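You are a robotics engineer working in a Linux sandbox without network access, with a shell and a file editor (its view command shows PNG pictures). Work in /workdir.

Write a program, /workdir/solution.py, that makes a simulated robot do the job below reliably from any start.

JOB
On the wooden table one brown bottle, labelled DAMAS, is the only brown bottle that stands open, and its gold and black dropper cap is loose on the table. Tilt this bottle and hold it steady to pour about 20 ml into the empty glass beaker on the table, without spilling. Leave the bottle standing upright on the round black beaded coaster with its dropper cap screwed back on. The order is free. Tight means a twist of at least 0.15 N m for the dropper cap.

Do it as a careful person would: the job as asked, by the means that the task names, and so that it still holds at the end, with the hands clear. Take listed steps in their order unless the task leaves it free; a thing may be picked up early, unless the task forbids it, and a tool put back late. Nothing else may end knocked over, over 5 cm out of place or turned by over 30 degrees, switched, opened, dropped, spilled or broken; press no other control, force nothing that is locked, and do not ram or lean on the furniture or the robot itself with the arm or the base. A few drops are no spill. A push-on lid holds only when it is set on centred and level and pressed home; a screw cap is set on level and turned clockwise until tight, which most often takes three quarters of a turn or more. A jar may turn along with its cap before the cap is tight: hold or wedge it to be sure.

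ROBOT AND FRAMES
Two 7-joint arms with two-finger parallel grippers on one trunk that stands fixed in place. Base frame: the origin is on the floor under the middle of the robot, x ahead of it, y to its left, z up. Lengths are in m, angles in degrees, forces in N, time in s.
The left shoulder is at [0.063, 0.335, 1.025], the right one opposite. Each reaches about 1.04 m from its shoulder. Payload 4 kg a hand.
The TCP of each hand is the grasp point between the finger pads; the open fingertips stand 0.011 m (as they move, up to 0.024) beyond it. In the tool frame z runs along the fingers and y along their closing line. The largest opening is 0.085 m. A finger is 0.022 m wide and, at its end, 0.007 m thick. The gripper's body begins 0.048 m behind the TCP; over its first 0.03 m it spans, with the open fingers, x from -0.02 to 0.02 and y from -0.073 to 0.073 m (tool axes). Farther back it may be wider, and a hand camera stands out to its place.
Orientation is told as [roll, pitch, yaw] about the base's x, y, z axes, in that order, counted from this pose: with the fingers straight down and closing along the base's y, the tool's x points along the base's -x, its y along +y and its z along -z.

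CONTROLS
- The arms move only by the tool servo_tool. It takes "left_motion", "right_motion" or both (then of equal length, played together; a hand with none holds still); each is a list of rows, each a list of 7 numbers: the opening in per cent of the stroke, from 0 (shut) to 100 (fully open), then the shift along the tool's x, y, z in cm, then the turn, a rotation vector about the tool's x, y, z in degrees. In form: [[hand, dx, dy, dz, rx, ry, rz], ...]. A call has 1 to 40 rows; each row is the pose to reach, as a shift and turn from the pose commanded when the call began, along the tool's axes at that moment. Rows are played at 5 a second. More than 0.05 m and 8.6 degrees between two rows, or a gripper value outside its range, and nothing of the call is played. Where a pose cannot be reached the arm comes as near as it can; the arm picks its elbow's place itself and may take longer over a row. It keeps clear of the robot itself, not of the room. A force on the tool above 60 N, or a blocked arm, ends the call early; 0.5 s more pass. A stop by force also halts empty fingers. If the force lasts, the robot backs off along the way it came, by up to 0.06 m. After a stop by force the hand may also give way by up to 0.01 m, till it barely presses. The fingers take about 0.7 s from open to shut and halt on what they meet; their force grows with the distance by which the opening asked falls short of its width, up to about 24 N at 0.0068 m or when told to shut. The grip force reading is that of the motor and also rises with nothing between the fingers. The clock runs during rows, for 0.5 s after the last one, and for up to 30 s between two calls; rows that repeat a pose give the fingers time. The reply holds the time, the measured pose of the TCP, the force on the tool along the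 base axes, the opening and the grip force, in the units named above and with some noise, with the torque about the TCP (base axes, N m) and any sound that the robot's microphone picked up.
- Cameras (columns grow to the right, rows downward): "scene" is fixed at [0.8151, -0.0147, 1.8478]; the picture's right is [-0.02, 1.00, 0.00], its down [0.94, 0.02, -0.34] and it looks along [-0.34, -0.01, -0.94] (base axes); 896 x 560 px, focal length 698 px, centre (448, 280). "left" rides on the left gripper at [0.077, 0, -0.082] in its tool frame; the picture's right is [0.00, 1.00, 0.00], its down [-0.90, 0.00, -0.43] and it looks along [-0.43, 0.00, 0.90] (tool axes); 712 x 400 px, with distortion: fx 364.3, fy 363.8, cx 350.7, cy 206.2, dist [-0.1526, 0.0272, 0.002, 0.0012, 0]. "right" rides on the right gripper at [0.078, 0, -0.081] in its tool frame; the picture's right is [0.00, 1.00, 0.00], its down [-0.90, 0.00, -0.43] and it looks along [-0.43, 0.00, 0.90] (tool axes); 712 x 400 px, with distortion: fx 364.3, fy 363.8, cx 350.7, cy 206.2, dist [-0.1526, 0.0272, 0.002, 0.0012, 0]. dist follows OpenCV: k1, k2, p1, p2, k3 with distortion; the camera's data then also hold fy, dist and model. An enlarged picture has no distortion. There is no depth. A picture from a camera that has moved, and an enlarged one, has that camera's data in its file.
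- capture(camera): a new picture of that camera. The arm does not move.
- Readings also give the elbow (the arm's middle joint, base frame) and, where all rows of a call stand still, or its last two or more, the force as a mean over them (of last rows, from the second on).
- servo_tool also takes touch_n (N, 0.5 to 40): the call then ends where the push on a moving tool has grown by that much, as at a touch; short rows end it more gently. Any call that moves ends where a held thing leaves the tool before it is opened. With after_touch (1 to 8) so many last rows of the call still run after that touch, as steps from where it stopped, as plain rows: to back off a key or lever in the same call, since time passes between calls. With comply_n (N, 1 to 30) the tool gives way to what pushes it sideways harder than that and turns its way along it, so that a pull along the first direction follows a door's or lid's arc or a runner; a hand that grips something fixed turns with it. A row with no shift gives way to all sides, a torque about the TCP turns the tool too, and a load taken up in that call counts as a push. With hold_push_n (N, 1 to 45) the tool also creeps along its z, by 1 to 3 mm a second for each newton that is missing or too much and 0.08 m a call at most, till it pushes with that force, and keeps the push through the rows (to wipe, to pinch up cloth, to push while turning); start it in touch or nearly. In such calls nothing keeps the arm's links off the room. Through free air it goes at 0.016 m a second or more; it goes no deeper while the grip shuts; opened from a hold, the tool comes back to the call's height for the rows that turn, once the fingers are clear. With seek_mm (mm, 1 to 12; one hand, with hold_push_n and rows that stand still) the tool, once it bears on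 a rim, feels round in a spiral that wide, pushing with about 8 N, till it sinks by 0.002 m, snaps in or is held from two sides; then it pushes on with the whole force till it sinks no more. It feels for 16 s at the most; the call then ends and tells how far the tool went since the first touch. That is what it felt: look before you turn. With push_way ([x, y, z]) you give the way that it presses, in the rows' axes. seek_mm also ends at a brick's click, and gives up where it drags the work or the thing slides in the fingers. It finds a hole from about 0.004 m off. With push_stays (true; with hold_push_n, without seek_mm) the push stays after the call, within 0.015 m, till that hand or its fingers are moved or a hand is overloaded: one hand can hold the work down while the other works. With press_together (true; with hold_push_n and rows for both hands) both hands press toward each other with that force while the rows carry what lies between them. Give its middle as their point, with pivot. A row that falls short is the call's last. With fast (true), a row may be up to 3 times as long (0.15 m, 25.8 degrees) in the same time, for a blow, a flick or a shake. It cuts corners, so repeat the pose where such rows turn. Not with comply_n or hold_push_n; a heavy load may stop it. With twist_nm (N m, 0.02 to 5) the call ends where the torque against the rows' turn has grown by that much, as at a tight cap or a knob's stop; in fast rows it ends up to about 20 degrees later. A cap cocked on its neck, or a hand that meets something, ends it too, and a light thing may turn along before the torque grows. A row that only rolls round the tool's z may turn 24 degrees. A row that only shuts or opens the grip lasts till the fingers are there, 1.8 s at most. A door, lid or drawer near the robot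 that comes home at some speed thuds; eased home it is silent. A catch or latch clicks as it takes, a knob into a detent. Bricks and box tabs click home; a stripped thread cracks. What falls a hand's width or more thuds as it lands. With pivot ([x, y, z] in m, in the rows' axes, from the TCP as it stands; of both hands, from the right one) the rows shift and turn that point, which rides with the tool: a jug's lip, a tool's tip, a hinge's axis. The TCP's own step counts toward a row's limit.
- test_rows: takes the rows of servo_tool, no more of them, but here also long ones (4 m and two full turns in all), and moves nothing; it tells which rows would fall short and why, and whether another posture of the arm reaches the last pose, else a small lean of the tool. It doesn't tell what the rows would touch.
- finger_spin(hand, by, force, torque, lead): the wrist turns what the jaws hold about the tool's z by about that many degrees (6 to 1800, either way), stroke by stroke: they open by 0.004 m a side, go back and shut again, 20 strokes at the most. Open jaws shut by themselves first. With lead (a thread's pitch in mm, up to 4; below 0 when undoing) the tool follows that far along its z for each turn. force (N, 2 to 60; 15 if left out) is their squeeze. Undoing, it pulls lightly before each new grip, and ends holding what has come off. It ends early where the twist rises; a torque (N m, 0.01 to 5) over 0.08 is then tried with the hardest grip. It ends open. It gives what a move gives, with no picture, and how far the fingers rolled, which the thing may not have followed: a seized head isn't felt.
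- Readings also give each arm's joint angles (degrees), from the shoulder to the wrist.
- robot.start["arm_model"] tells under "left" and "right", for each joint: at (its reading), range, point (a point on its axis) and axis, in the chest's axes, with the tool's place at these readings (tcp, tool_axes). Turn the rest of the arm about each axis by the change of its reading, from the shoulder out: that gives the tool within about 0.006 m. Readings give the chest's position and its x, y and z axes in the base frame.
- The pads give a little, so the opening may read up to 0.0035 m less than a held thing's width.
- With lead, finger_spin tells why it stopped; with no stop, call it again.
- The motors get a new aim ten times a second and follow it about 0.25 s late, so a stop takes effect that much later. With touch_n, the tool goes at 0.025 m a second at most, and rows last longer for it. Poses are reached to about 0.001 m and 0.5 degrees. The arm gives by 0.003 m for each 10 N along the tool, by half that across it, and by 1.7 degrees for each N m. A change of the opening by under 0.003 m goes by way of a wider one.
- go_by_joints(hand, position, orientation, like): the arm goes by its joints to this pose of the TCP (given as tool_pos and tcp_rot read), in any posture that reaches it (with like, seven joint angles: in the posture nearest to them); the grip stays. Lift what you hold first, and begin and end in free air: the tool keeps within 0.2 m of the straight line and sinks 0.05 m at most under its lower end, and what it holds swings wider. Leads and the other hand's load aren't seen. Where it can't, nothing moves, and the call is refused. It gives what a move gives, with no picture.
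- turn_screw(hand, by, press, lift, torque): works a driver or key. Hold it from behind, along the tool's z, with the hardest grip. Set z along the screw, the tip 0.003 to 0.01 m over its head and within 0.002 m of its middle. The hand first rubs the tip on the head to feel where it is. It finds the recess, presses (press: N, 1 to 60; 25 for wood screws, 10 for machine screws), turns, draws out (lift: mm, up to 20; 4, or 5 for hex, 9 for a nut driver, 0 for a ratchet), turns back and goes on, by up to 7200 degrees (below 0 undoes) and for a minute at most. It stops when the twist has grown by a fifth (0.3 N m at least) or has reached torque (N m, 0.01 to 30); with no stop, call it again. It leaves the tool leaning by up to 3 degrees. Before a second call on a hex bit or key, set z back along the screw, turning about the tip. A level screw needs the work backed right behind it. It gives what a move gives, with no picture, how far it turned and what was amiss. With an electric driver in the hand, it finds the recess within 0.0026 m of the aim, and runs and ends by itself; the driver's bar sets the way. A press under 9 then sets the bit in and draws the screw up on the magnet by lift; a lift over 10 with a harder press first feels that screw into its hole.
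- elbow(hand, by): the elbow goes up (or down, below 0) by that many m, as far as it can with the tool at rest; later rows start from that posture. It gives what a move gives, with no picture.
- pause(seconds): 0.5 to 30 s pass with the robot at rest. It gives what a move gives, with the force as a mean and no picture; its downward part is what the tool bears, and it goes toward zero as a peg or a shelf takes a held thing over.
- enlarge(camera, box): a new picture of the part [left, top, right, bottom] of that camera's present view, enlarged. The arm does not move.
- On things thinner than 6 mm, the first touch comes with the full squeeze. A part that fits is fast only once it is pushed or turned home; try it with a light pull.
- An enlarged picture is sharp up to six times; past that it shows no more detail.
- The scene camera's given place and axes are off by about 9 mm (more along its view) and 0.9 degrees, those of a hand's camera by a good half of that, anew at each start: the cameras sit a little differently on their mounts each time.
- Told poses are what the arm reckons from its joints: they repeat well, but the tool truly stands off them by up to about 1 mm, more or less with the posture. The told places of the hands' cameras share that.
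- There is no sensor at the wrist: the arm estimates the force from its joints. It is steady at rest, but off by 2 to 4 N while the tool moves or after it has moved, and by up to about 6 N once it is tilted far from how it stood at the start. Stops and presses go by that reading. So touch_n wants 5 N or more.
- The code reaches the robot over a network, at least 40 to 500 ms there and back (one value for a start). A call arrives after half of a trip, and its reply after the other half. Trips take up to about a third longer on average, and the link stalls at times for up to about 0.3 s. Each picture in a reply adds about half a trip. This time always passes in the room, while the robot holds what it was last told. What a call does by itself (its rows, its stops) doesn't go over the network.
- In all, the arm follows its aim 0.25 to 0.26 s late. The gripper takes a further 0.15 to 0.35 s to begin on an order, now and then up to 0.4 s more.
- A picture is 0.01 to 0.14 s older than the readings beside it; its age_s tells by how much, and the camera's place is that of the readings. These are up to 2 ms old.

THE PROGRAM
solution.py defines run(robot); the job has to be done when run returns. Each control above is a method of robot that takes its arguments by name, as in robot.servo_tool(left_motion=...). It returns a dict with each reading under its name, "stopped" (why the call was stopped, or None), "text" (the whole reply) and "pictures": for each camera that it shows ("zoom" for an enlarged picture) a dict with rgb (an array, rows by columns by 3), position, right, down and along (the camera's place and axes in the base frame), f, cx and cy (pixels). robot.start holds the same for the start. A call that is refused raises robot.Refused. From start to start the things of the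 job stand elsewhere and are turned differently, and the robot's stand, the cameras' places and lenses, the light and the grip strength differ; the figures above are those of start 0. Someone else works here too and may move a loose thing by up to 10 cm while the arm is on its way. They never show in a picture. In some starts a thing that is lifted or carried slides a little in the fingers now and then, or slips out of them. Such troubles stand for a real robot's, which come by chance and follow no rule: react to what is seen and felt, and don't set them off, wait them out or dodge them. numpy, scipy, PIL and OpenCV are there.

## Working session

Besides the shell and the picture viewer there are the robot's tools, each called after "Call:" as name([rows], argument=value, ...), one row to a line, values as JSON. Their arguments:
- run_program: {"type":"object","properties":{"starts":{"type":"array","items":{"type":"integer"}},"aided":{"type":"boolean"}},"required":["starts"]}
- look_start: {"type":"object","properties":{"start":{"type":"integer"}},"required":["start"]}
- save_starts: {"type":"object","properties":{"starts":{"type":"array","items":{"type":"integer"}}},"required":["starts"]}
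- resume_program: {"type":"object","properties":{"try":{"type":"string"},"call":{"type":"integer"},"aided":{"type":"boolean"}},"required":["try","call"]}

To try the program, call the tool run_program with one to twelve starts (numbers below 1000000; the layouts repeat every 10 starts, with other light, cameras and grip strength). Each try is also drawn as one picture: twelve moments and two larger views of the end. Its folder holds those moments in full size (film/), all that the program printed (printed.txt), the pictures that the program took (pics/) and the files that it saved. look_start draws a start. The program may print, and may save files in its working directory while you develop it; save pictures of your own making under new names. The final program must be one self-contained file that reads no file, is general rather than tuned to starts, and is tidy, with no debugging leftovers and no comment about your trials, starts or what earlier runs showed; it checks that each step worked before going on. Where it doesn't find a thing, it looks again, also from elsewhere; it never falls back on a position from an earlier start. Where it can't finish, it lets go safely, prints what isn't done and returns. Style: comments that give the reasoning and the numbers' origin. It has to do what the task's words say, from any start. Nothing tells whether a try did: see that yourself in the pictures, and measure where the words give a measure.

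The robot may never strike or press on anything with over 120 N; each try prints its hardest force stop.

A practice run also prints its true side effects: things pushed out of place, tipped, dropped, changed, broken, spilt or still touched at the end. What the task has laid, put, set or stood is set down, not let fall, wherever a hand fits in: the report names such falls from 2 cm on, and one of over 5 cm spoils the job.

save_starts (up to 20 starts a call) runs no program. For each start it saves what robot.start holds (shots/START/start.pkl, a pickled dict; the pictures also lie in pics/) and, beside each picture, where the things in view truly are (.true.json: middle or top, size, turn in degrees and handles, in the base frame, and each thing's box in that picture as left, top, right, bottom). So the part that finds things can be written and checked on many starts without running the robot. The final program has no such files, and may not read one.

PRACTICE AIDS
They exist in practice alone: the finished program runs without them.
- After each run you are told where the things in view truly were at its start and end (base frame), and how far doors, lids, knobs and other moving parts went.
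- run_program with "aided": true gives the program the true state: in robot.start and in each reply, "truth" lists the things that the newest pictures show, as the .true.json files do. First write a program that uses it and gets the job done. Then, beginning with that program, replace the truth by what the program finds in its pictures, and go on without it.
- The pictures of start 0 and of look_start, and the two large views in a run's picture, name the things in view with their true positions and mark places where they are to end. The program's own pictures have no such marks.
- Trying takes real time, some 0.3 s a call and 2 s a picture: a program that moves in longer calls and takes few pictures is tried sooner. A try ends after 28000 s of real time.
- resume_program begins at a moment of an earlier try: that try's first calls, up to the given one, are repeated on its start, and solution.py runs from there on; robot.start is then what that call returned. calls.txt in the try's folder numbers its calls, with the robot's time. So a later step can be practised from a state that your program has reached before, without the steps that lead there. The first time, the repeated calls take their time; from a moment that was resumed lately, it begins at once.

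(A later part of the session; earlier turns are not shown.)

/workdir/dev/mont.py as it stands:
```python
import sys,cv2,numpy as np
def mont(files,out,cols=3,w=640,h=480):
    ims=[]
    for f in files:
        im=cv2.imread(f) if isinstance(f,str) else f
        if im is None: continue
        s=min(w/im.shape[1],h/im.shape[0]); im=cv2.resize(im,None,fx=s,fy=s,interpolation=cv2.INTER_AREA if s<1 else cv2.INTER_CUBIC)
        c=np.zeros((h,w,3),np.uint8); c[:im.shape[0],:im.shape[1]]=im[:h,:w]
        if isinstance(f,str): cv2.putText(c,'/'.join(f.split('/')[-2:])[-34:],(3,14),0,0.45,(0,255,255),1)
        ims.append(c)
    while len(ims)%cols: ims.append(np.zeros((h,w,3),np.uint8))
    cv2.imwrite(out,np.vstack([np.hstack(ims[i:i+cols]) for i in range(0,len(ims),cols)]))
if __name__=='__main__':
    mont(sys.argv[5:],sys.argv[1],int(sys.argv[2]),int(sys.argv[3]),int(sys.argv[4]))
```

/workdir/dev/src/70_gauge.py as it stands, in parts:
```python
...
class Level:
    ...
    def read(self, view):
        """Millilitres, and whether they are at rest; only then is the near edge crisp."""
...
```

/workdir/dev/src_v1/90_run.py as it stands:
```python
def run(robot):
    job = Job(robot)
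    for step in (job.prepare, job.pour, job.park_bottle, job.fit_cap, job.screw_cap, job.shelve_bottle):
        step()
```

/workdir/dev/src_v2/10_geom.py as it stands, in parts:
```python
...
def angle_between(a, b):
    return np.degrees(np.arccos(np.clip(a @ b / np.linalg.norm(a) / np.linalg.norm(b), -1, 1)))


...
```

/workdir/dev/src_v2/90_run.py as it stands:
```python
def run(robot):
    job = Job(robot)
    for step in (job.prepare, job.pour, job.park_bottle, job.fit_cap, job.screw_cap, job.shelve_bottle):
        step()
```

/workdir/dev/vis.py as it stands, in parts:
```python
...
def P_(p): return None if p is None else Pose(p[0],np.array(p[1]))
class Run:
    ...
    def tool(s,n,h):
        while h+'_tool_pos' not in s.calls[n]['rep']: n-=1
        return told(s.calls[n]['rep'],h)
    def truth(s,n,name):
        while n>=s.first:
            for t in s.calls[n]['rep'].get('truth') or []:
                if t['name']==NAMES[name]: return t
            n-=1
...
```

```bash
cd /workdir; cat dev/src/90_run.py; cat dev/build.py dev/spy.py dev/sub.py dev/vis.py dev/kin.py
```

```text
def run(robot):
    job = Job(robot)
    steps = [("finding the things", job.prepare), ("pouring", job.pour),
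             ("standing the bottle down", job.park_bottle), ("setting the cap on", job.fit_cap),
             ("screwing it tight", job.screw_cap), ("standing the bottle on the coaster", job.shelve_bottle)]
    while steps:
        try:
            job.persist(steps[0][1])
        except (Unfinished, robot.Refused) as error:
            print(f"Not done: {', '.join(name for name, _ in steps)}. The reason: {error}.")
            job.let_go()
            return
        del steps[0]
    print("Done: the bottle stands capped on the coaster.")
import glob,sys,pickle,re
a=dict(x.split('=') if '=' in x else (x,'1') for x in sys.argv[1:])
src=''.join(open(f).read() for f in sorted(glob.glob('/workdir/dev/src/*.py')))
if 'final' not in a:
    res=None
    if 'resume' in a:
        run,step=a['resume'].split(':'); log=pickle.load(open(f'/workdir/runs/{run}/log.pkl','rb'))
        e=[x for x in log if x['name']=='@step' and x['step']==step][int(a.get('k',0))]; res=dict(n=e['n'],step=step,state=e['state']); print('resume at call',e['n'])
    steps=['prepare','pour','park_bottle','fit_cap','screw_cap','shelve_bottle']
    src+=f"\n_ASSIST={'assist' in a}\n_STOP={a.get('stop')!r}\n_STEPS={steps}\n_RESUME={res!r}\n".replace('np.float64','float')+open('/workdir/dev/spy.py').read()
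    if 'extra' in a: src+=open(a['extra']).read()
open('/workdir/solution.py','w').write(src); compile(src,'s','exec'); print(len(src.split('\n')),'lines')
# ---- development shim
import pickle, time, traceback, base64, os
np.set_printoptions(precision=4, suppress=True, linewidth=200)
_NAMES={'capped bottle':'dropper bottle','bottle':'dropper bottle','beaker':'glass beaker','coaster':'beaded black coaster','cap':'dropper cap'}
_MID={'capped bottle':0.0635,'bottle':0.0635,'beaker':0.0365,'coaster':0.0105,'cap':-0.0368}
class Spy:
    def __init__(s,robot,n=0):
        s.r=robot; s.start=robot.start; s.Refused=robot.Refused; s.n=n; s.truth={}; s.t0=time.time(); s.log=[]; s.t=0; s.keep('start',{},robot.start)
    def keep(s,name,args,rep):
        for t in rep.get('truth') or []: s.truth[t['name']]=t
        s.t=rep.get('time_s',s.t)
        r={k:v for k,v in rep.items() if k not in('pictures','text')}
        r['pictures']={c:{k:v for k,v in p.items() if k!='rgb'} for c,p in (rep.get('pictures') or {}).items()}
        if 'sound' in rep.get('text',''): print('   SOUND',[l for l in rep['text'].split('\n') if 'sound' in l])
        if rep.get('stopped'): print('   stop',s.n,rep['stopped'][:60 if 'as much as was asked' in rep['stopped'] else 300],rep.get('fingers rolled',''))
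        s.log.append(dict(n=s.n,name=name,args=args,rep=r,wall=time.time()-s.t0))
    def save(s): pickle.dump(s.log,open('log.pkl','wb'))
    def __getattr__(s,name):
        def f(**k):
            rep=getattr(s.r,name)(**k); s.n+=1; s.keep(name,k,rep); return rep
        return f
    def err(s,name,pose):
        t=s.truth.get(_NAMES[name])
        return None if t is None else np.round(1000*(pose.carry(_MID[name]*Z)-t['centre']),1)
    def true(s,name):
        t=s.truth[_NAMES[name]]; c=np.array(t['centre'],float)
        if name=='cap': return Pose(c-0.0368*bearing(t['yaw']+90),turn(Z,t['yaw']+270)@turn(Y,90))
        return Pose([c[0],c[1],t['foot_top_z'][0]])
def _state(job):
    P=lambda p: None if p is None else (p.at.tolist(),p.axes.tolist())
    return dict(table=float(job.table),scene_error=None if job.scene_error is None else job.scene_error.tolist(),things={k:P(v) for k,v in job.things.items()},
      hands={h.name:dict(opening=h.opening,mount=P(h.mount),holds=h.holds,load=P(h.load),first_load=P(h.first_load),grip_width=h.grip_width) for h in(job.left,job.right)},
      extra={k:v for k,v in job.__dict__.items() if isinstance(v,(bool,int,float,str))})
def _restore(job,d):
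    P=lambda p: None if p is None else Pose(p[0],np.array(p[1]))
    job.__dict__.update(d['extra']); job.table=d['table']; job.scene_error=None if d['scene_error'] is None else np.array(d['scene_error']); job.things={k:P(v) for k,v in d['things'].items()}
    for h in(job.left,job.right):
        e=d['hands'][h.name]; h.opening=e['opening']; h.mount=P(e['mount']); h.holds=e['holds']; h.load=P(e['load']); h.first_load=P(e['first_load']); h.grip_width=e['grip_width']
_plain_run=run
def run(robot):
    spy=Spy(robot,_RESUME['n'] if _RESUME else 0); sup=[]; marks=[]
    f0=fit
    def fit1(*a,**k):
        r=f0(*a,**k); sup.append(r[1].round(2).tolist()); return r
    globals()['fit']=fit1
    def watch(meth):
        m0=getattr(Bench,meth)
        def g(self,hand,*a,**k):
            sup.clear(); st=_state(self); n0=spy.n; c0=time.process_time(); ok=m0(self,hand,*a,**k)
            name=a[0] if meth=='sight' else hand.holds
            pose=self.things[name] if meth=='sight' else hand.pose@hand.load
            e=spy.err(name,pose)
            spy.log.append(dict(name='@'+meth,n=n0+1,hand=hand.name,thing=name,before=st,after=_state(self),ok=ok,err=e,truth=spy.truth.get(_NAMES[name])))
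            if not(meth=='check_load' and ok and e is not None and np.abs(e).max()<3 and 68<getattr(self,'tilt',0) and (spy.truth.get(_NAMES[name]) or {}).get("tilt",0)>69): print(f'  [{n0+1} {spy.t:.0f}s] {meth} {hand.name} {name} {ok} err {e} sup {sup} at {pose.at}',f'lean {angle_between(pose.axes[:,2],Z):.1f}/{(spy.truth.get(_NAMES[name]) or {}).get("tilt")}' if meth!='sight' else '',f'cpu {time.process_time()-c0:.2f}')
            if _ASSIST and meth=='sight' and e is not None and (not ok or np.abs(e).max()>5):
                print('   ASSISTED'); self.things[name]=spy.true(name); ok=True
                if self.scene_error is None: self.scene_error=np.zeros(3)
            return ok
        setattr(Bench,meth,g)
    watch('sight'); watch('check_load')
    sb=Job.sight_beaker
    def sb1(self):
        try: sb(self)
        except Moved: print(f'  [{spy.n} {spy.t:.0f}s] beaker MOVED',spy.err('beaker',self.things['beaker'])); raise
        print(f'  [{spy.n} {spy.t:.0f}s] beaker',spy.err('beaker',self.things['beaker']),self.level.foot)
        spy.log.append(dict(name='@beaker',n=spy.n,foot=self.level.foot,truth=spy.truth.get(_NAMES['beaker'])))
    Job.sight_beaker=sb1
    ml0=Level.read; mls=[]
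    def ml1(L,v):
        r=ml0(L,v); near,far=L.edges(v)-L.background; b=np.where(far>0.025,near+1.5*far,0).argmax()
        mls.append(f'{r[0]:.1f}{"c" if r[1] else ""}({L.floor_tint(v)-L.dry_tint:.2f} {near[b]:.2f} {far[b]:.2f})'); return r
    Level.read=ml1
    rl=Job.read_level
    def rl1(self):
        mls.clear()
        try: r=rl(self)
        except Moved: print(f'  [{spy.n} {spy.t:.0f}s] level MOVED',mls,spy.err('beaker',self.things['beaker'])); raise
        print(f'  [{spy.n} {spy.t:.0f}s] tilt {self.tilt:.2f} level {r:.1f}',' '.join(mls)); return r
    Job.read_level=rl1
    for fn in('tube_offset','collar_height'):
        def mk2(fn,f0):
            def g(*a):
                r=f0(*a); t=spy.truth.get('dropper cap'); b=spy.truth.get('dropper bottle')
                print(f'  [{spy.n} {spy.t:.0f}s] {fn}',np.round(r*1000,1),t and b and np.round(1000*(np.array(t['centre'])-b['centre']))); return r
            return g
        globals()[fn]=mk2(fn,globals()[fn])
    n0=Bench.note
    def note(self,plan,names,*a):
        r=n0(self,plan,names,*a); print(f'  [{spy.n} {spy.t:.0f}s] note',{n:spy.err(n,self.things[n]) if n not in r else 'missing' for n in names}); return r
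    Bench.note=note
    live=[not _RESUME]
    for nm in _STEPS:
        def mk(nm,m0):
            def g(self,*a,**k):
                if not live[0]:
                    if nm!=_RESUME['step']: return
                    live[0]=True; _restore(self,_RESUME['state'])
                print(f'== {nm} after call {spy.n}, t={spy.t:.0f}, wall={time.time()-spy.t0:.0f}'); spy.log.append(dict(name='@step',step=nm,n=spy.n,state=_state(self))); spy.save()
                if nm==_STOP: raise SystemError('stop')
                return m0(self,*a,**k)
            return g
        setattr(Job,nm,mk(nm,getattr(Job,nm)))
    try: _plain_run(spy)
    except Exception: print(traceback.format_exc())
    print(f'== end after call {spy.n}, t={spy.t:.0f}, wall={time.time()-spy.t0:.0f}, began {time.strftime("%H:%M:%S",time.gmtime(spy.t0))}'); spy.save()
def sub(f,*pairs):
    f='/workdir/dev/src/'+f if '/' not in f else f
    s=open(f).read()
    for a,b in pairs:
        assert s.count(a)==1,(f,a,s.count(a))
        s=s.replace(a,b)
    open(f,'w').write(s)
import os,pickle,json,sys,glob,time
sys.path.insert(0,'/workdir/dev')
from mont import mont
for _f in sorted(glob.glob('/workdir/dev/src/[0-8]*.py')): exec(compile(open(_f).read(),_f,'exec'))
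np.set_printoptions(precision=4,suppress=True,linewidth=190)
def load(n):
    if os.path.exists(n+'.pkl'): p=pickle.load(open(n+'.pkl','rb'))
    else: p={k:(np.array(v) if isinstance(v,list) else v) for k,v in json.load(open(n+'.json')).items()}
    p['rgb']=cv2.cvtColor(cv2.imread(n+'.png'),cv2.COLOR_BGR2RGB); return p
def told(rep,h): return Pose(rep[h+'_tool_pos'],Rotation.from_euler('xyz',rep[h+'_tcp_rot'],degrees=True).as_matrix()@np.diag([-1.,1,-1]))
def draw(view,items,k=2,box=None,gamma=0.7):
    im=cv2.resize((255*(view.rgb/255)**gamma).astype(np.uint8)[...,::-1].copy(),None,fx=k,fy=k,interpolation=cv2.INTER_CUBIC)
    allu=[]
    for shape,pose,col in items:
        e=Outline(view,shape,pose); u=view.pixels(pose.carry(e.points)); allu.append(u)
        for a in u*k-.5:
            if np.abs(a).max()<1e4: cv2.circle(im,(int(a[0]*8),int(a[1]*8)),6,col,-1,cv2.LINE_AA,3)
    if box is not None:
        u=np.vstack(allu); lo=np.clip(u.min(0)-box,0,view.size-2); hi=np.clip(u.max(0)+box,lo+2,view.size)
        im=im[int(lo[1]*k):int(hi[1]*k),int(lo[0]*k):int(hi[0]*k)]
    return im
def calib(pic,T,S=None):
    S=S or PADS; v=View(pic); c=v.camera.axes.T
    p,sc=search(v,S,T,grid(0.012,0.0015,c[0],c[1],2*c[2]),3)
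    q,sup=refine(v,S,p,c,c,reaches=(6,5,4,3,2,2))
    return q.inverse()@v.camera,sup
def six(d): return np.r_[d.at*1000,Rotation.from_matrix(d.axes).as_rotvec(degrees=True)]
NAMES={'capped bottle':'dropper bottle','bottle':'dropper bottle','beaker':'glass beaker','coaster':'beaded black coaster','cap':'dropper cap'}
def true_pose(name,t):
    c=np.array(t['centre'],float)
    if name=='cap': 
        a=bearing(t['yaw']+90); return Pose(c-0.0368*a,turn(Z,t['yaw']+270)@turn(Y,90))
    return Pose([c[0],c[1],t['foot_top_z'][0]])
def layout(i):
    T={}
    for j in (i%10,i%10+10):
        d=json.load(open(f'/workdir/shots/{j}/pics/000_scene.true.json')); d=d['things'] if isinstance(d,dict) else d
        T.update({t['name']:t for t in d})
    return {n:true_pose(n,T[m]) for n,m in NAMES.items() if n[:4]!='capp'}

def P_(p): return None if p is None else Pose(p[0],np.array(p[1]))
class Run:
    def __init__(s,name):
        s.dir=f'/workdir/runs/{name}/'; s.log=pickle.load(open(s.dir+'log.pkl','rb')); s.calls={e['n']:e for e in s.log if e['name'][0]!='@'}
        s.events=[e for e in s.log if e['name'][0]=='@']; st=[e.get('state') or e.get('after') for e in s.events if e.get('state') or e.get('after')][-1]
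        s.mount={h:P_(st['hands'][h]['mount']) for h in('left','right')}; s.table=st['table']; s.first=min(s.calls)
        for h in('left','right'):
            if np.linalg.norm(s.mount[h].at)<0.05:
                p=s.calls[0]['rep']['pictures'][h]; s.mount[h]=s.tool(0,h).inverse()@Pose(p['position'],np.column_stack([p[k] for k in('right','down','along')]))@s.mount[h]
    def pic(s,n):
        e=s.calls[n]; (c,p),=e['rep']['pictures'].items(); ns=[k for k,x in s.calls.items() if x['name'] in('capture','enlarge')]; fs=sorted(glob.glob(s.dir+'pics/*.png'),key=lambda f:int(os.path.basename(f).split('_')[0])); f=fs[len(fs)-len(ns)+ns.index(n)]; assert f.endswith(c+'.png'),(f,c)
        return {**p,'rgb':cv2.cvtColor(cv2.imread(f),cv2.COLOR_BGR2RGB)}
    def view(s,n):
        h=s.calls[n]['args']['camera']; return View(s.pic(n),None if h=='scene' else s.tool(n,h)@s.mount[h])
    def tool(s,n,h):
        while h+'_tool_pos' not in s.calls[n]['rep']: n-=1
        return told(s.calls[n]['rep'],h)
    def truth(s,n,name):
        while n>=s.first:
            for t in s.calls[n]['rep'].get('truth') or []:
                if t['name']==NAMES[name]: return t
            n-=1
def sheet(ims,cols,f='/tmp/w/a.png',w=None,labels=None):
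    w=w or 1900//cols; h=max(int(i.shape[0]*w/i.shape[1]) for i in ims); h=min(h,int(w*1.3)); out=[]
    for k,i in enumerate(ims):
        q=min(w/i.shape[1],h/i.shape[0]); r=cv2.resize(i,None,fx=q,fy=q,interpolation=cv2.INTER_AREA)[:h,:w]; c=np.zeros((h,w,3),np.uint8); c[:r.shape[0],:r.shape[1]]=r
        if labels: cv2.putText(c,str(labels[k]),(4,16),0,0.55,(0,255,255),2)
        out.append(c)
    while len(out)%cols: out.append(0*out[0])
    cv2.imwrite(f,np.vstack([np.hstack(out[i:i+cols]) for i in range(0,len(out),cols)]))

def plot(x,*ys,w=620,h=230,title='',xt=1.0):
    im=np.full((h,w,3),255,np.uint8); x=np.asarray(x); lo=min(np.min(y) for y in ys); hi=max(np.max(y) for y in ys)+1e-9
    fx=lambda a:(a-x.min())/(x.max()-x.min())*(w-1)
    for t in np.arange(np.ceil(x.min()/xt)*xt,x.max(),xt):
        cv2.line(im,(int(fx(t)),0),(int(fx(t)),h),(220,220,220)); cv2.putText(im,f'{t:g}',(int(fx(t)),h-3),0,0.35,(0,0,0))
    for y,c in zip(ys,[(200,0,0),(0,0,200),(0,150,0),(0,150,200),(150,0,150),(0,0,0)]*3):
        cv2.polylines(im,[np.int32(np.c_[fx(x),(h-15)-(np.asarray(y)-lo)/(hi-lo)*(h-30)]*8)],False,c,1,cv2.LINE_AA,3)
    cv2.putText(im,f'{title} [{lo:.3g},{hi:.3g}]',(4,12),0,0.45,(0,0,0)); return im
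import numpy as np
from scipy.spatial.transform import Rotation as Rot
DOWN=np.diag([-1.,1.,-1.])
def rot_from_rpy(rpy): return Rot.from_euler('xyz',rpy,degrees=True).as_matrix()@DOWN
def rpy_from_rot(R):
    import warnings
    with warnings.catch_warnings():
        warnings.simplefilter('ignore')
        return Rot.from_matrix(R@DOWN).as_euler('xyz',degrees=True)
def turn(axis,deg):
    a=np.asarray(axis,float); a=a/np.linalg.norm(a); t=np.radians(deg)
    K=np.array([[0,-a[2],a[1]],[a[2],0,-a[0]],[-a[1],a[0],0]])
    return np.eye(3)+np.sin(t)*K+(1-np.cos(t))*K@K
class Arm:
    def __init__(s,start,hand):
        m=start['arm_model'][hand]; C=np.array(start['chest axes']).T; c=np.array(start['chest position'])
        s.axis=np.array(m['axis'])@C.T; s.axis/=np.linalg.norm(s.axis,axis=1)[:,None]
        s.point=np.array(m['point'])@C.T+c; s.q0=np.array(m['at']); s.range=np.array(m['range'])
        s.p0=C@np.array(m['tcp'])+c; s.R0=Rot.from_matrix(C@np.array(m['tool_axes']).T).as_matrix()
    def fk(s,q):
        R=np.eye(3); t=np.zeros(3); ax=[]; pt=[]
        for i in range(7):
            ax.append(R@s.axis[i]); pt.append(R@s.point[i]+t)
            Ri=turn(s.axis[i],q[i]-s.q0[i]); t=t+R@(s.point[i]-Ri@s.point[i]); R=R@Ri
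        return R@s.p0+t,R@s.R0,np.array(ax),np.array(pt)
    def ik(s,p,R,q,n=60,margin=4):
        q=np.array(q,float); lo=s.range[:,0]+margin; hi=s.range[:,1]-margin
        for k in range(n):
            pp,RR,ax,pt=s.fk(q)
            e=np.r_[p-pp,0.3*Rot.from_matrix(R@RR.T).as_rotvec()]
            if np.linalg.norm(e)<3e-4: return q,True
            J=np.vstack([np.cross(ax,pp-pt).T,0.3*ax.T])
            free=np.ones(7)
            for _ in range(2):
                Jf=J*free
                d=np.degrees(Jf.T@np.linalg.solve(Jf@Jf.T+2e-4*np.eye(6),e))
                hit=((q<=lo)&(d<0))|((q>=hi)&(d>0))
                if not hit.any(): break
                free[hit]=0
            d*=min(1,15/np.abs(d).max())
            q=np.clip(q+d,lo,hi)
        return q,False
def level(yaw,pitch=0):
    "tool pointing along heading yaw, pitched down, camera on top"
    z=np.array([np.cos(np.radians(pitch)),0,-np.sin(np.radians(pitch))]); y=np.array([0,-1.,0]); x=np.cross(y,z)
    return turn([0,0,1],yaw)@np.column_stack([x,y,z])
```

```bash
cd /workdir; for s in 20 21 22 24 25 26 27 28 29 31 32 33; do echo "--- $s"; grep -E "tilt [0-9]|holds about|MOVED|Trying" runs/014_start$s/printed.txt | tail -7 | cut -c1-170; done; ls runs/014_start20
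```

```text
--- 20
  [51 77s] tilt 85.69 level 0.0 0.0c(0.02 0.05 0.04)
  [65 100s] tilt 86.79 level 8.1 7.5(0.09 0.11 0.04) 8.3(0.09 0.04 0.08) 8.1(0.10 0.05 0.09) 8.1(0.10 0.05 0.08) 8.1(0.10 0.05 0.09) 8.1(0.10 0.05 0.09)
  [68 103s] tilt 87.89 level 13.1 13.1c(0.11 0.16 0.10)
  [73 110s] tilt 88.74 level 17.9 17.9(0.11 0.07 0.11) 17.9c(0.13 0.25 0.12)
  [76 113s] tilt 89.04 level 19.2 19.2c(0.12 0.22 0.12)
  [78 118s] tilt 89.04 level 19.4 19.4c(0.10 0.24 0.12)
The beaker holds about 19 ml.
--- 21
  [67 121s] tilt 86.79 level 8.6 8.4(0.15 0.06 0.07) 8.6c(0.17 0.20 0.15)
  [74 133s] tilt 87.89 level 16.5 15.1(0.15 0.06 0.04) 19.0(0.16 0.14 0.07) 16.5c(0.19 0.22 0.10)
  [77 136s] tilt 88.32 level 16.5 16.5c(0.19 0.22 0.10)
  [80 140s] tilt 88.74 level 16.9 16.9c(0.19 0.22 0.10)
  [87 152s] tilt 89.13 level 19.4 20.8(0.17 0.07 0.12) 21.5(0.16 0.13 0.10) 19.4c(0.18 0.20 0.12)
  [89 157s] tilt 89.13 level 19.4 19.4c(0.17 0.19 0.12)
The beaker holds about 19 ml.
--- 22
  [51 92s] tilt 85.69 level 0.0 0.0c(0.02 0.08 0.04)
  [58 105s] tilt 86.79 level 10.0 10.2(0.09 0.08 0.06) 12.0(0.12 0.14 0.04) 10.0c(0.16 0.20 0.13)
  [63 113s] tilt 87.89 level 14.2 16.3(0.12 0.11 0.06) 14.2c(0.15 0.22 0.11)
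  [68 121s] tilt 88.60 level 17.9 20.1(0.10 0.08 0.13) 17.9c(0.13 0.20 0.12)
  [82 148s] tilt 88.90 level 19.4 19.4(0.11 0.09 0.13) 19.4(0.11 0.09 0.13) 19.4(0.11 0.09 0.13) 19.4(0.11 0.09 0.13) 19.4(0.11 0.09 0.13) 19.4(0.11 0.09 0.13)
  [95 176s] tilt 88.90 level 19.6 19.6(0.10 0.09 0.14) 19.6(0.10 0.10 0.14) 19.6(0.10 0.09 0.14) 19.6(0.10 0.09 0.14) 19.6(0.10 0.09 0.14) 19.6(0.10 0.09 0.14)
The beaker holds about 20 ml.
--- 24
  [67 122s] tilt 87.89 level 14.4 15.4(0.12 0.03 0.04) 14.4c(0.17 0.20 0.09)
  [70 126s] tilt 88.58 level 15.3 15.3c(0.16 0.22 0.10)
  [75 135s] tilt 89.16 level 20.8 21.9(0.11 0.10 0.10) 20.8c(0.13 0.21 0.10)
  [77 141s] tilt 89.16 level 21.0 21.0c(0.11 0.22 0.11)
The beaker holds about 21 ml.
Trying again, as the cap has slipped in the left hand.
Trying again, as the cap has slipped in the left hand.
--- 25
  [63 124s] tilt 85.69 level 2.5 2.5(0.04 0.11 0.07) 2.5(0.04 0.11 0.07) 2.3(0.04 0.11 0.07) 2.5(0.04 0.11 0.06) 2.5(0.03 0.11 0.06) 2.5(0.04 0.11 0.06)
  [68 132s] tilt 86.79 level 8.6 11.3(0.11 0.06 0.03) 8.6c(0.16 0.20 0.12)
  [73 141s] tilt 87.89 level 14.7 15.6(0.13 0.05 0.07) 14.7c(0.16 0.21 0.11)
  [76 144s] tilt 88.54 level 15.8 15.8c(0.16 0.19 0.10)
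  [81 154s] tilt 89.05 level 21.4 22.6(0.10 0.07 0.12) 21.4c(0.12 0.21 0.10)
  [83 160s] tilt 89.05 level 21.4 21.4c(0.11 0.21 0.11)
The beaker holds about 21 ml.
--- 26
Trying again, as the bottle has slipped in the right hand.
--- 27
  [73 136s] tilt 85.69 level 2.5 2.5(0.05 0.09 0.06) 2.5(0.05 0.10 0.06) 2.5(0.05 0.09 0.06) 2.5(0.05 0.09 0.06) 2.5(0.05 0.09 0.06) 2.5(0.05 0.09 0.06)
  [78 144s] tilt 86.79 level 9.7 9.9(0.12 0.05 0.07) 9.7c(0.18 0.23 0.14)
  [83 152s] tilt 87.89 level 15.6 16.2(0.13 0.06 0.05) 15.6c(0.17 0.24 0.09)
  [86 155s] tilt 88.43 level 15.4 15.4c(0.18 0.24 0.09)
  [93 168s] tilt 88.99 level 23.0 23.0(0.10 0.12 0.12) 24.6(0.09 0.13 0.12) 23.0c(0.11 0.25 0.13)
  [95 173s] tilt 88.99 level 23.1 23.1c(0.09 0.25 0.13)
The beaker holds about 23 ml.
--- 28
  [48 75s] tilt 84.59 level 0.0 0.0c(0.01 0.09 0.05)
  [62 99s] tilt 85.69 level 2.5 2.5(0.04 0.12 0.06) 2.5(0.06 0.11 0.05) 2.5(0.05 0.11 0.05) 2.5(0.05 0.10 0.05) 2.5(0.04 0.10 0.05) 2.3(0.04 0.10 0.05)
  [67 106s] tilt 86.79 level 5.4 3.9(0.08 0.03 0.06) 5.4c(0.15 0.22 0.14)
  [72 112s] tilt 87.89 level 11.3 12.0(0.11 0.02 0.09) 11.3c(0.16 0.26 0.12)
  [77 119s] tilt 88.95 level 18.7 18.7(0.11 0.05 0.14) 18.7c(0.13 0.23 0.15)
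  [79 124s] tilt 88.95 level 18.8 18.8c(0.12 0.23 0.15)
The beaker holds about 19 ml.
--- 29
  [62 108s] tilt 85.69 level 2.2 2.2(0.07 0.06 0.05) 2.2(0.07 0.06 0.05) 2.2(0.07 0.06 0.05) 2.2(0.07 0.06 0.05) 2.2(0.07 0.06 0.05) 2.2(0.07 0.06 0.05)
  [67 116s] tilt 86.79 level 7.0 8.6(0.11 0.05 0.05) 7.0c(0.16 0.24 0.11)
  [74 127s] tilt 87.89 level 17.6 17.0(0.12 0.08 0.05) 19.0(0.13 0.14 0.08) 17.6c(0.16 0.25 0.10)
  [77 130s] tilt 88.19 level 17.8 17.8c(0.16 0.24 0.10)
  [80 133s] tilt 88.49 level 18.8 18.8c(0.15 0.26 0.10)
  [82 139s] tilt 88.49 level 19.0 19.0c(0.14 0.27 0.10)
The beaker holds about 19 ml.
--- 31
  [102 183s] tilt 86.89 level 11.3 11.7(0.17 0.03 0.04) 11.3c(0.18 0.18 0.09)
  [113 200s] tilt 87.95 level 17.9 17.8(0.16 0.08 0.05) 17.9(0.17 0.13 0.07) 19.9(0.18 0.05 0.11) 20.1(0.17 0.13 0.11) 17.9c(0.18 0.22 0.11)
  [116 203s] tilt 88.25 level 17.9 17.9c(0.18 0.20 0.11)
  [119 206s] tilt 88.55 level 18.1 18.1c(0.18 0.17 0.11)
  [126 217s] tilt 88.85 level 23.3 24.0(0.15 0.10 0.14) 25.3(0.14 0.09 0.12) 23.3c(0.16 0.19 0.13)
  [128 222s] tilt 88.85 level 23.3 23.3c(0.15 0.19 0.13)
The beaker holds about 23 ml.
--- 32
  [62 112s] tilt 85.69 level 2.7 2.9(0.09 0.13 0.08) 2.7(0.09 0.13 0.07) 2.7(0.08 0.14 0.07) 2.7(0.08 0.14 0.07) 2.7(0.08 0.13 0.07) 2.7(0.07 0.14 0.07)
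  [67 120s] tilt 86.79 level 8.3 9.7(0.11 0.08 0.07) 8.3c(0.17 0.22 0.15)
  [74 131s] tilt 87.89 level 14.4 15.3(0.13 0.08 0.08) 17.2(0.13 0.13 0.08) 14.4c(0.17 0.23 0.11)
  [79 139s] tilt 88.58 level 17.0 19.0(0.12 0.14 0.11) 17.0c(0.16 0.24 0.10)
  [84 147s] tilt 88.94 level 19.4 20.8(0.10 0.09 0.10) 19.4c(0.13 0.17 0.12)
  [97 175s] tilt 88.94 level 19.6 19.4(0.12 0.15 0.12) 19.4(0.11 0.14 0.12) 19.6(0.12 0.14 0.12) 19.6(0.11 0.14 0.12) 19.6(0.12 0.14 0.12) 19.4(0.12 0.14 0.12)
The beaker holds about 20 ml.
--- 33
  [67 129s] tilt 86.79 level 9.0 9.9(0.10 0.05 0.05) 9.0c(0.15 0.19 0.12)
  [72 138s] tilt 87.89 level 16.9 17.9(0.11 0.07 0.07) 16.9c(0.15 0.22 0.11)
  [75 141s] tilt 88.28 level 16.7 16.7c(0.15 0.21 0.11)
  [78 145s] tilt 88.68 level 16.9 16.9c(0.15 0.22 0.11)
  [83 155s] tilt 89.06 level 20.8 22.8(0.10 0.08 0.10) 20.8c(0.13 0.21 0.11)
  [85 161s] tilt 89.06 level 21.0 21.0c(0.11 0.21 0.12)
The beaker holds about 21 ml.
calls.txt
film
film.png
log.pkl
pics
printed.txt
solution.py
```

```bash
cd /workdir; mkdir -p /tmp/w; cat > /tmp/w/p1.py <<'EOF'
exec(open('/workdir/dev/vis.py').read())
import re
for s in (20,21,22,24,25,27,28,29,31,32,33):
    R=Run(f'014_start{s}')
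    print('---',s)
    for l in open(R.dir+'printed.txt'):
        m=re.match(r'\s+\[(\d+) (\d+)s\] tilt ([\d.]+) level ([\d.]+)',l)
        if m and float(m[3])>84:
            n=int(m[1]); T=R.tool(n,'right'); t=R.truth(n,'bottle')
            ev=[e for e in R.events if e['name']=='@check_load' and e['n']<=n][-1]
            ld=P_(ev['after']['hands']['right']['load'])
            k=n
            while 'right_joint angles' not in R.calls[k]['rep']: k-=1
            print(n,m[3],m[4],'told %.2f'%angle_between((T@ld).axes[:,2],Z),'true',t.get('tilt'),'loadax',ld.axes[:,2].round(4),R.calls[k]['rep']['right_joint angles'])
EOF
python3 /tmp/w/p1.py
```

```text
--- 20
48 84.59 0.0 told 84.68 true 85 loadax [ 0.9576 -0.0036 -0.2881] [67.5, 52.1, 55.1, 122.2, -44.1, -45.5, 69.1]
51 85.69 0.0 told 85.37 true 85 loadax [ 0.9576 -0.0036 -0.2881] [67.8, 52.5, 55.4, 122.1, -44.3, -45.7, 69.5]
65 86.79 8.1 told 86.97 true 87 loadax [ 0.9576 -0.0036 -0.2881] [68.0, 53.4, 55.8, 122.1, -44.5, -46.2, 70.1]
68 87.89 13.1 told 87.83 true 88 loadax [ 0.9576 -0.0036 -0.2881] [68.2, 53.4, 56.3, 122.0, -44.4, -45.8, 70.9]
73 88.74 17.9 told 88.82 true 89 loadax [ 0.9576 -0.0036 -0.2881] [68.4, 53.5, 56.7, 122.0, -44.3, -45.6, 71.8]
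76 89.04 19.2 told 89.09 true 89 loadax [ 0.9576 -0.0036 -0.2881] [68.5, 54.2, 56.6, 122.1, -44.8, -46.4, 71.4]
78 89.04 19.4 told 0.21 true 2 loadax [ 0.9576 -0.0036 -0.2881] [33.5, 18.8, 23.0, 122.7, -16.9, -32.7, 3.9]
--- 21
48 84.59 0.0 told 84.71 true 85 loadax [ 0.956  -0.0032 -0.2934] [66.2, 74.2, 76.1, 93.1, -49.9, -14.0, 60.8]
62 85.69 2.3 told 85.57 true 86 loadax [ 0.956  -0.0032 -0.2934] [66.4, 74.4, 76.7, 92.8, -49.7, -13.4, 61.4]
67 86.79 8.6 told 87.15 true 87 loadax [ 0.956  -0.0032 -0.2934] [66.1, 74.1, 75.9, 93.5, -48.0, -15.1, 61.6]
74 87.89 16.5 told 88.16 true 88 loadax [ 0.956  -0.0032 -0.2934] [66.6, 75.6, 77.7, 93.0, -49.4, -13.7, 62.1]
77 88.32 16.5 told 88.16 true 88 loadax [ 0.956  -0.0032 -0.2934] [66.6, 75.6, 77.7, 93.0, -49.4, -13.7, 62.1]
80 88.74 16.9 told 88.52 true 88 loadax [ 0.956  -0.0032 -0.2934] [66.7, 75.1, 77.6, 93.1, -48.7, -13.3, 62.5]
87 89.13 19.4 told 89.05 true 89 loadax [ 0.956  -0.0032 -0.2934] [66.3, 74.7, 76.8, 93.4, -47.7, -14.9, 62.3]
89 89.13 19.4 told 2.07 true 0 loadax [ 0.956  -0.0032 -0.2934] [30.4, 34.3, 19.2, 96.8, -27.6, -24.3, 11.2]
--- 22
48 84.59 0.0 told 84.73 true 85 loadax [ 0.9668  0.0022 -0.2554] [70.0, 82.2, 86.1, 88.9, -28.8, -4.3, 31.8]
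51 85.69 0.0 told 85.41 true 85 loadax [ 0.9668  0.0022 -0.2554] [70.1, 82.0, 86.1, 88.9, -28.3, -4.1, 32.2]
58 86.79 10.0 told 86.89 true 87 loadax [ 0.9668  0.0022 -0.2554] [70.0, 82.5, 86.3, 89.1, -27.8, -5.0, 32.6]
63 87.89 14.2 told 87.91 true 88 loadax [ 0.9668  0.0022 -0.2554] [70.1, 82.7, 86.7, 89.1, -27.4, -4.8, 33.0]
68 88.60 17.9 told 88.58 true 89 loadax [ 0.9668  0.0022 -0.2554] [70.1, 83.0, 87.2, 88.6, -27.3, -3.7, 33.2]
82 88.90 19.4 told 88.95 true 89 loadax [ 0.9668  0.0022 -0.2554] [70.1, 82.8, 86.9, 89.2, -26.9, -4.9, 33.4]
95 88.90 19.6 told 0.38 true 0 loadax [ 0.9668  0.0022 -0.2554] [46.0, 38.8, 36.3, 93.7, -28.5, -18.5, 2.1]
--- 24
48 84.59 0.0 told 84.50 true 84 loadax [ 0.9659 -0.0014 -0.2588] [63.6, 84.1, 87.5, 78.6, -24.0, 0.1, 24.9]
57 85.69 6.6 told 85.86 true 86 loadax [ 0.9659 -0.0014 -0.2588] [63.6, 84.6, 88.0, 78.6, -23.6, 0.1, 25.3]
62 86.79 8.4 told 86.82 true 87 loadax [ 0.9659 -0.0014 -0.2588] [63.6, 84.4, 88.0, 78.3, -23.0, 0.5, 25.8]
67 87.89 14.4 told 87.89 true 88 loadax [ 0.9659 -0.0014 -0.2588] [63.7, 84.8, 88.4, 78.7, -22.7, 0.2, 26.0]
70 88.58 15.3 told 88.28 true 88 loadax [ 0.9659 -0.0014 -0.2588] [63.6, 84.6, 88.4, 78.4, -22.4, 0.3, 26.3]
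75 89.16 20.8 told 89.21 true 89 loadax [ 0.9659 -0.0014 -0.2588] [63.6, 85.6, 89.2, 78.5, -22.5, 0.2, 26.1]
77 89.16 21.0 told 0.10 true 0 loadax [ 0.9659 -0.0014 -0.2588] [41.5, 43.5, 35.1, 84.4, -28.5, -14.4, 1.2]
--- 25
49 84.59 0.0 told 84.38 true 84 loadax [ 0.9664  0.0027 -0.2571] [38.1, 39.5, 29.3, 135.5, -28.7, -71.9, 73.0]
63 85.69 2.5 told 85.79 true 86 loadax [ 0.9664  0.0027 -0.2571] [38.7, 39.8, 29.8, 135.3, -29.5, -72.1, 74.2]
68 86.79 8.6 told 86.72 true 87 loadax [ 0.9664  0.0027 -0.2571] [38.9, 40.0, 30.1, 135.3, -29.5, -72.3, 74.8]
73 87.89 14.7 told 87.96 true 88 loadax [ 0.9664  0.0027 -0.2571] [39.0, 40.6, 30.5, 135.5, -29.1, -73.4, 75.1]
76 88.54 15.8 told 88.46 true 89 loadax [ 0.9664  0.0027 -0.2571] [39.1, 40.1, 30.7, 135.4, -28.9, -72.5, 76.0]
81 89.05 21.4 told 88.87 true 89 loadax [ 0.9664  0.0027 -0.2571] [39.3, 40.3, 30.8, 135.6, -28.9, -72.8, 76.2]
83 89.05 21.4 told 0.25 true 0 loadax [ 0.9664  0.0027 -0.2571] [4.2, 14.9, 7.1, 130.8, 4.2, -41.0, -3.9]
--- 27
59 84.59 2.5 told 84.55 true 85 loadax [ 0.9694 -0.0018 -0.2455] [60.9, 79.9, 82.0, 85.6, -20.6, -11.0, 26.7]
73 85.69 2.5 told 85.49 true 86 loadax [ 0.9694 -0.0018 -0.2455] [61.0, 80.5, 82.9, 85.2, -20.8, -10.0, 26.9]
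78 86.79 9.7 told 87.02 true 87 loadax [ 0.9694 -0.0018 -0.2455] [61.0, 80.6, 83.0, 85.6, -20.0, -10.8, 27.5]
83 87.89 15.6 told 88.06 true 88 loadax [ 0.9694 -0.0018 -0.2455] [61.0, 81.1, 83.5, 85.4, -19.9, -10.7, 27.8]
86 88.43 15.4 told 88.06 true 88 loadax [ 0.9694 -0.0018 -0.2455] [61.0, 81.0, 83.5, 85.3, -19.8, -10.6, 27.8]
93 88.99 23.0 told 88.99 true 89 loadax [ 0.9694 -0.0018 -0.2455] [61.1, 81.2, 83.8, 85.6, -19.5, -10.8, 28.1]
95 88.99 23.1 told 3.00 true 3 loadax [ 0.9694 -0.0018 -0.2455] [34.2, 40.0, 29.7, 86.2, -19.9, -13.3, -1.5]
--- 28
48 84.59 0.0 told 84.44 true 84 loadax [ 0.9646  0.     -0.2639] [58.9, 54.1, 57.3, 120.3, -30.0, -47.0, 58.2]
62 85.69 2.5 told 86.04 true 86 loadax [ 0.9646  0.     -0.2639] [58.9, 54.5, 57.7, 120.5, -29.4, -47.8, 58.7]
67 86.79 5.4 told 86.58 true 86 loadax [ 0.9646  0.     -0.2639] [59.5, 54.9, 58.2, 120.3, -30.5, -47.3, 59.4]
72 87.89 11.3 told 87.68 true 88 loadax [ 0.9646  0.     -0.2639] [59.6, 55.5, 58.6, 120.2, -30.6, -47.4, 60.0]
77 88.95 18.7 told 89.12 true 89 loadax [ 0.9646  0.     -0.2639] [59.6, 55.5, 59.0, 120.4, -29.6, -47.6, 60.6]
79 88.95 18.8 told 0.17 true 0 loadax [ 0.9646  0.     -0.2639] [21.5, 22.6, 19.2, 118.1, -2.8, -34.0, -5.5]
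--- 29
48 84.59 0.0 told 84.65 true 85 loadax [ 0.9659  0.0045 -0.2588] [61.3, 83.0, 86.8, 84.3, -0.3, -7.7, 2.9]
62 85.69 2.2 told 85.76 true 86 loadax [ 0.9659  0.0045 -0.2588] [61.4, 83.4, 87.2, 84.3, 0.0, -7.7, 3.3]
67 86.79 7.0 told 86.49 true 87 loadax [ 0.9659  0.0045 -0.2588] [61.4, 83.6, 87.5, 84.2, 0.2, -7.6, 3.5]
74 87.89 17.6 told 88.07 true 88 loadax [ 0.9659  0.0045 -0.2588] [61.3, 84.0, 88.1, 84.1, 0.6, -7.7, 4.0]
77 88.19 17.8 told 88.07 true 88 loadax [ 0.9659  0.0045 -0.2588] [61.4, 84.1, 88.1, 84.3, 0.6, -7.7, 4.0]
80 88.49 18.8 told 88.58 true 89 loadax [ 0.9659  0.0045 -0.2588] [61.4, 84.2, 88.3, 84.3, 0.7, -7.7, 4.2]
82 88.49 19.0 told 0.21 true 0 loadax [ 0.9659  0.0045 -0.2588] [39.8, 43.0, 40.0, 87.7, -2.2, -16.5, -24.7]
--- 31
59 84.59 2.2 told 84.79 true 85 loadax [ 0.9664  0.0067 -0.257 ] [65.2, 72.5, 73.6, 94.5, -41.5, -18.4, 55.2]
73 85.69 2.2 told 85.68 true 86 loadax [ 0.9664  0.0067 -0.257 ] [65.7, 73.0, 74.8, 94.2, -42.0, -16.7, 56.1]
96 86.79 9.2 told 68.03 true 68 loadax [ 0.9664  0.0067 -0.257 ] [60.4, 59.8, 61.1, 95.0, -45.6, -22.4, 57.7]
102 86.89 11.3 told 86.89 true 87 loadax [ 0.9664  0.0067 -0.257 ] [64.0, 69.1, 69.1, 94.5, -47.2, -21.3, 66.9]
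113 87.95 17.9 told 88.13 true 88 loadax [ 0.9664  0.0067 -0.257 ] [64.1, 69.9, 69.6, 94.3, -47.7, -21.6, 67.7]
116 88.25 17.9 told 88.13 true 88 loadax [ 0.9664  0.0067 -0.257 ] [64.1, 69.7, 69.5, 94.5, -47.4, -21.7, 67.6]
119 88.55 18.1 told 88.33 true 89 loadax [ 0.9664  0.0067 -0.257 ] [64.1, 70.1, 69.7, 94.5, -47.7, -22.1, 67.5]
126 88.85 23.3 told 89.15 true 89 loadax [ 0.9664  0.0067 -0.257 ] [64.2, 70.1, 70.1, 94.3, -47.4, -21.4, 68.2]
128 88.85 23.3 told 0.21 true 1 loadax [ 0.9664  0.0067 -0.257 ] [28.9, 33.9, 17.8, 97.4, -26.9, -24.8, 11.9]
--- 32
48 84.59 0.0 told 84.65 true 85 loadax [ 0.9659  0.0014 -0.2588] [70.0, 81.3, 85.4, 89.0, -30.6, -4.3, 34.5]
62 85.69 2.7 told 85.85 true 86 loadax [ 0.9659  0.0014 -0.2588] [70.1, 82.4, 86.3, 89.0, -30.6, -4.3, 34.5]
67 86.79 8.3 told 86.86 true 87 loadax [ 0.9659  0.0014 -0.2588] [70.1, 82.2, 86.3, 88.9, -29.9, -4.2, 35.1]
74 87.89 14.4 told 87.74 true 88 loadax [ 0.9659  0.0014 -0.2588] [70.1, 82.6, 86.7, 88.9, -29.7, -4.2, 35.3]
79 88.58 17.0 told 88.44 true 88 loadax [ 0.9659  0.0014 -0.2588] [70.1, 82.7, 86.8, 88.9, -29.4, -4.2, 35.5]
84 88.94 19.4 told 88.83 true 89 loadax [ 0.9659  0.0014 -0.2588] [70.2, 83.1, 87.2, 89.0, -29.6, -4.3, 35.4]
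97 88.94 19.6 told 0.35 true 0 loadax [ 0.9659  0.0014 -0.2588] [45.1, 38.2, 35.0, 94.2, -29.3, -19.1, 3.7]
--- 33
48 84.59 0.0 told 84.72 true 85 loadax [ 0.965   0.0032 -0.2622] [66.5, 77.0, 80.0, 94.2, -29.7, -13.7, 38.3]
62 85.69 2.3 told 85.79 true 86 loadax [ 0.965   0.0032 -0.2622] [66.4, 76.9, 79.9, 94.5, -29.0, -14.6, 38.7]
67 86.79 9.0 told 86.63 true 87 loadax [ 0.965   0.0032 -0.2622] [66.6, 77.4, 80.7, 94.0, -29.0, -13.3, 39.1]
72 87.89 16.9 told 88.26 true 88 loadax [ 0.965   0.0032 -0.2622] [66.9, 78.4, 81.5, 94.2, -29.0, -13.4, 39.5]
75 88.28 16.7 told 88.26 true 88 loadax [ 0.965   0.0032 -0.2622] [66.9, 78.4, 81.5, 94.2, -29.0, -13.4, 39.5]
78 88.68 16.9 told 88.65 true 89 loadax [ 0.965   0.0032 -0.2622] [66.6, 77.8, 81.1, 94.3, -28.2, -14.1, 39.7]
83 89.06 20.8 told 89.24 true 89 loadax [ 0.965   0.0032 -0.2622] [66.6, 78.5, 81.5, 94.3, -28.5, -14.3, 39.8]
85 89.06 21.0 told 0.13 true 3 loadax [ 0.965   0.0032 -0.2622] [36.2, 35.0, 28.0, 97.5, -20.8, -22.3, 0.8]
```

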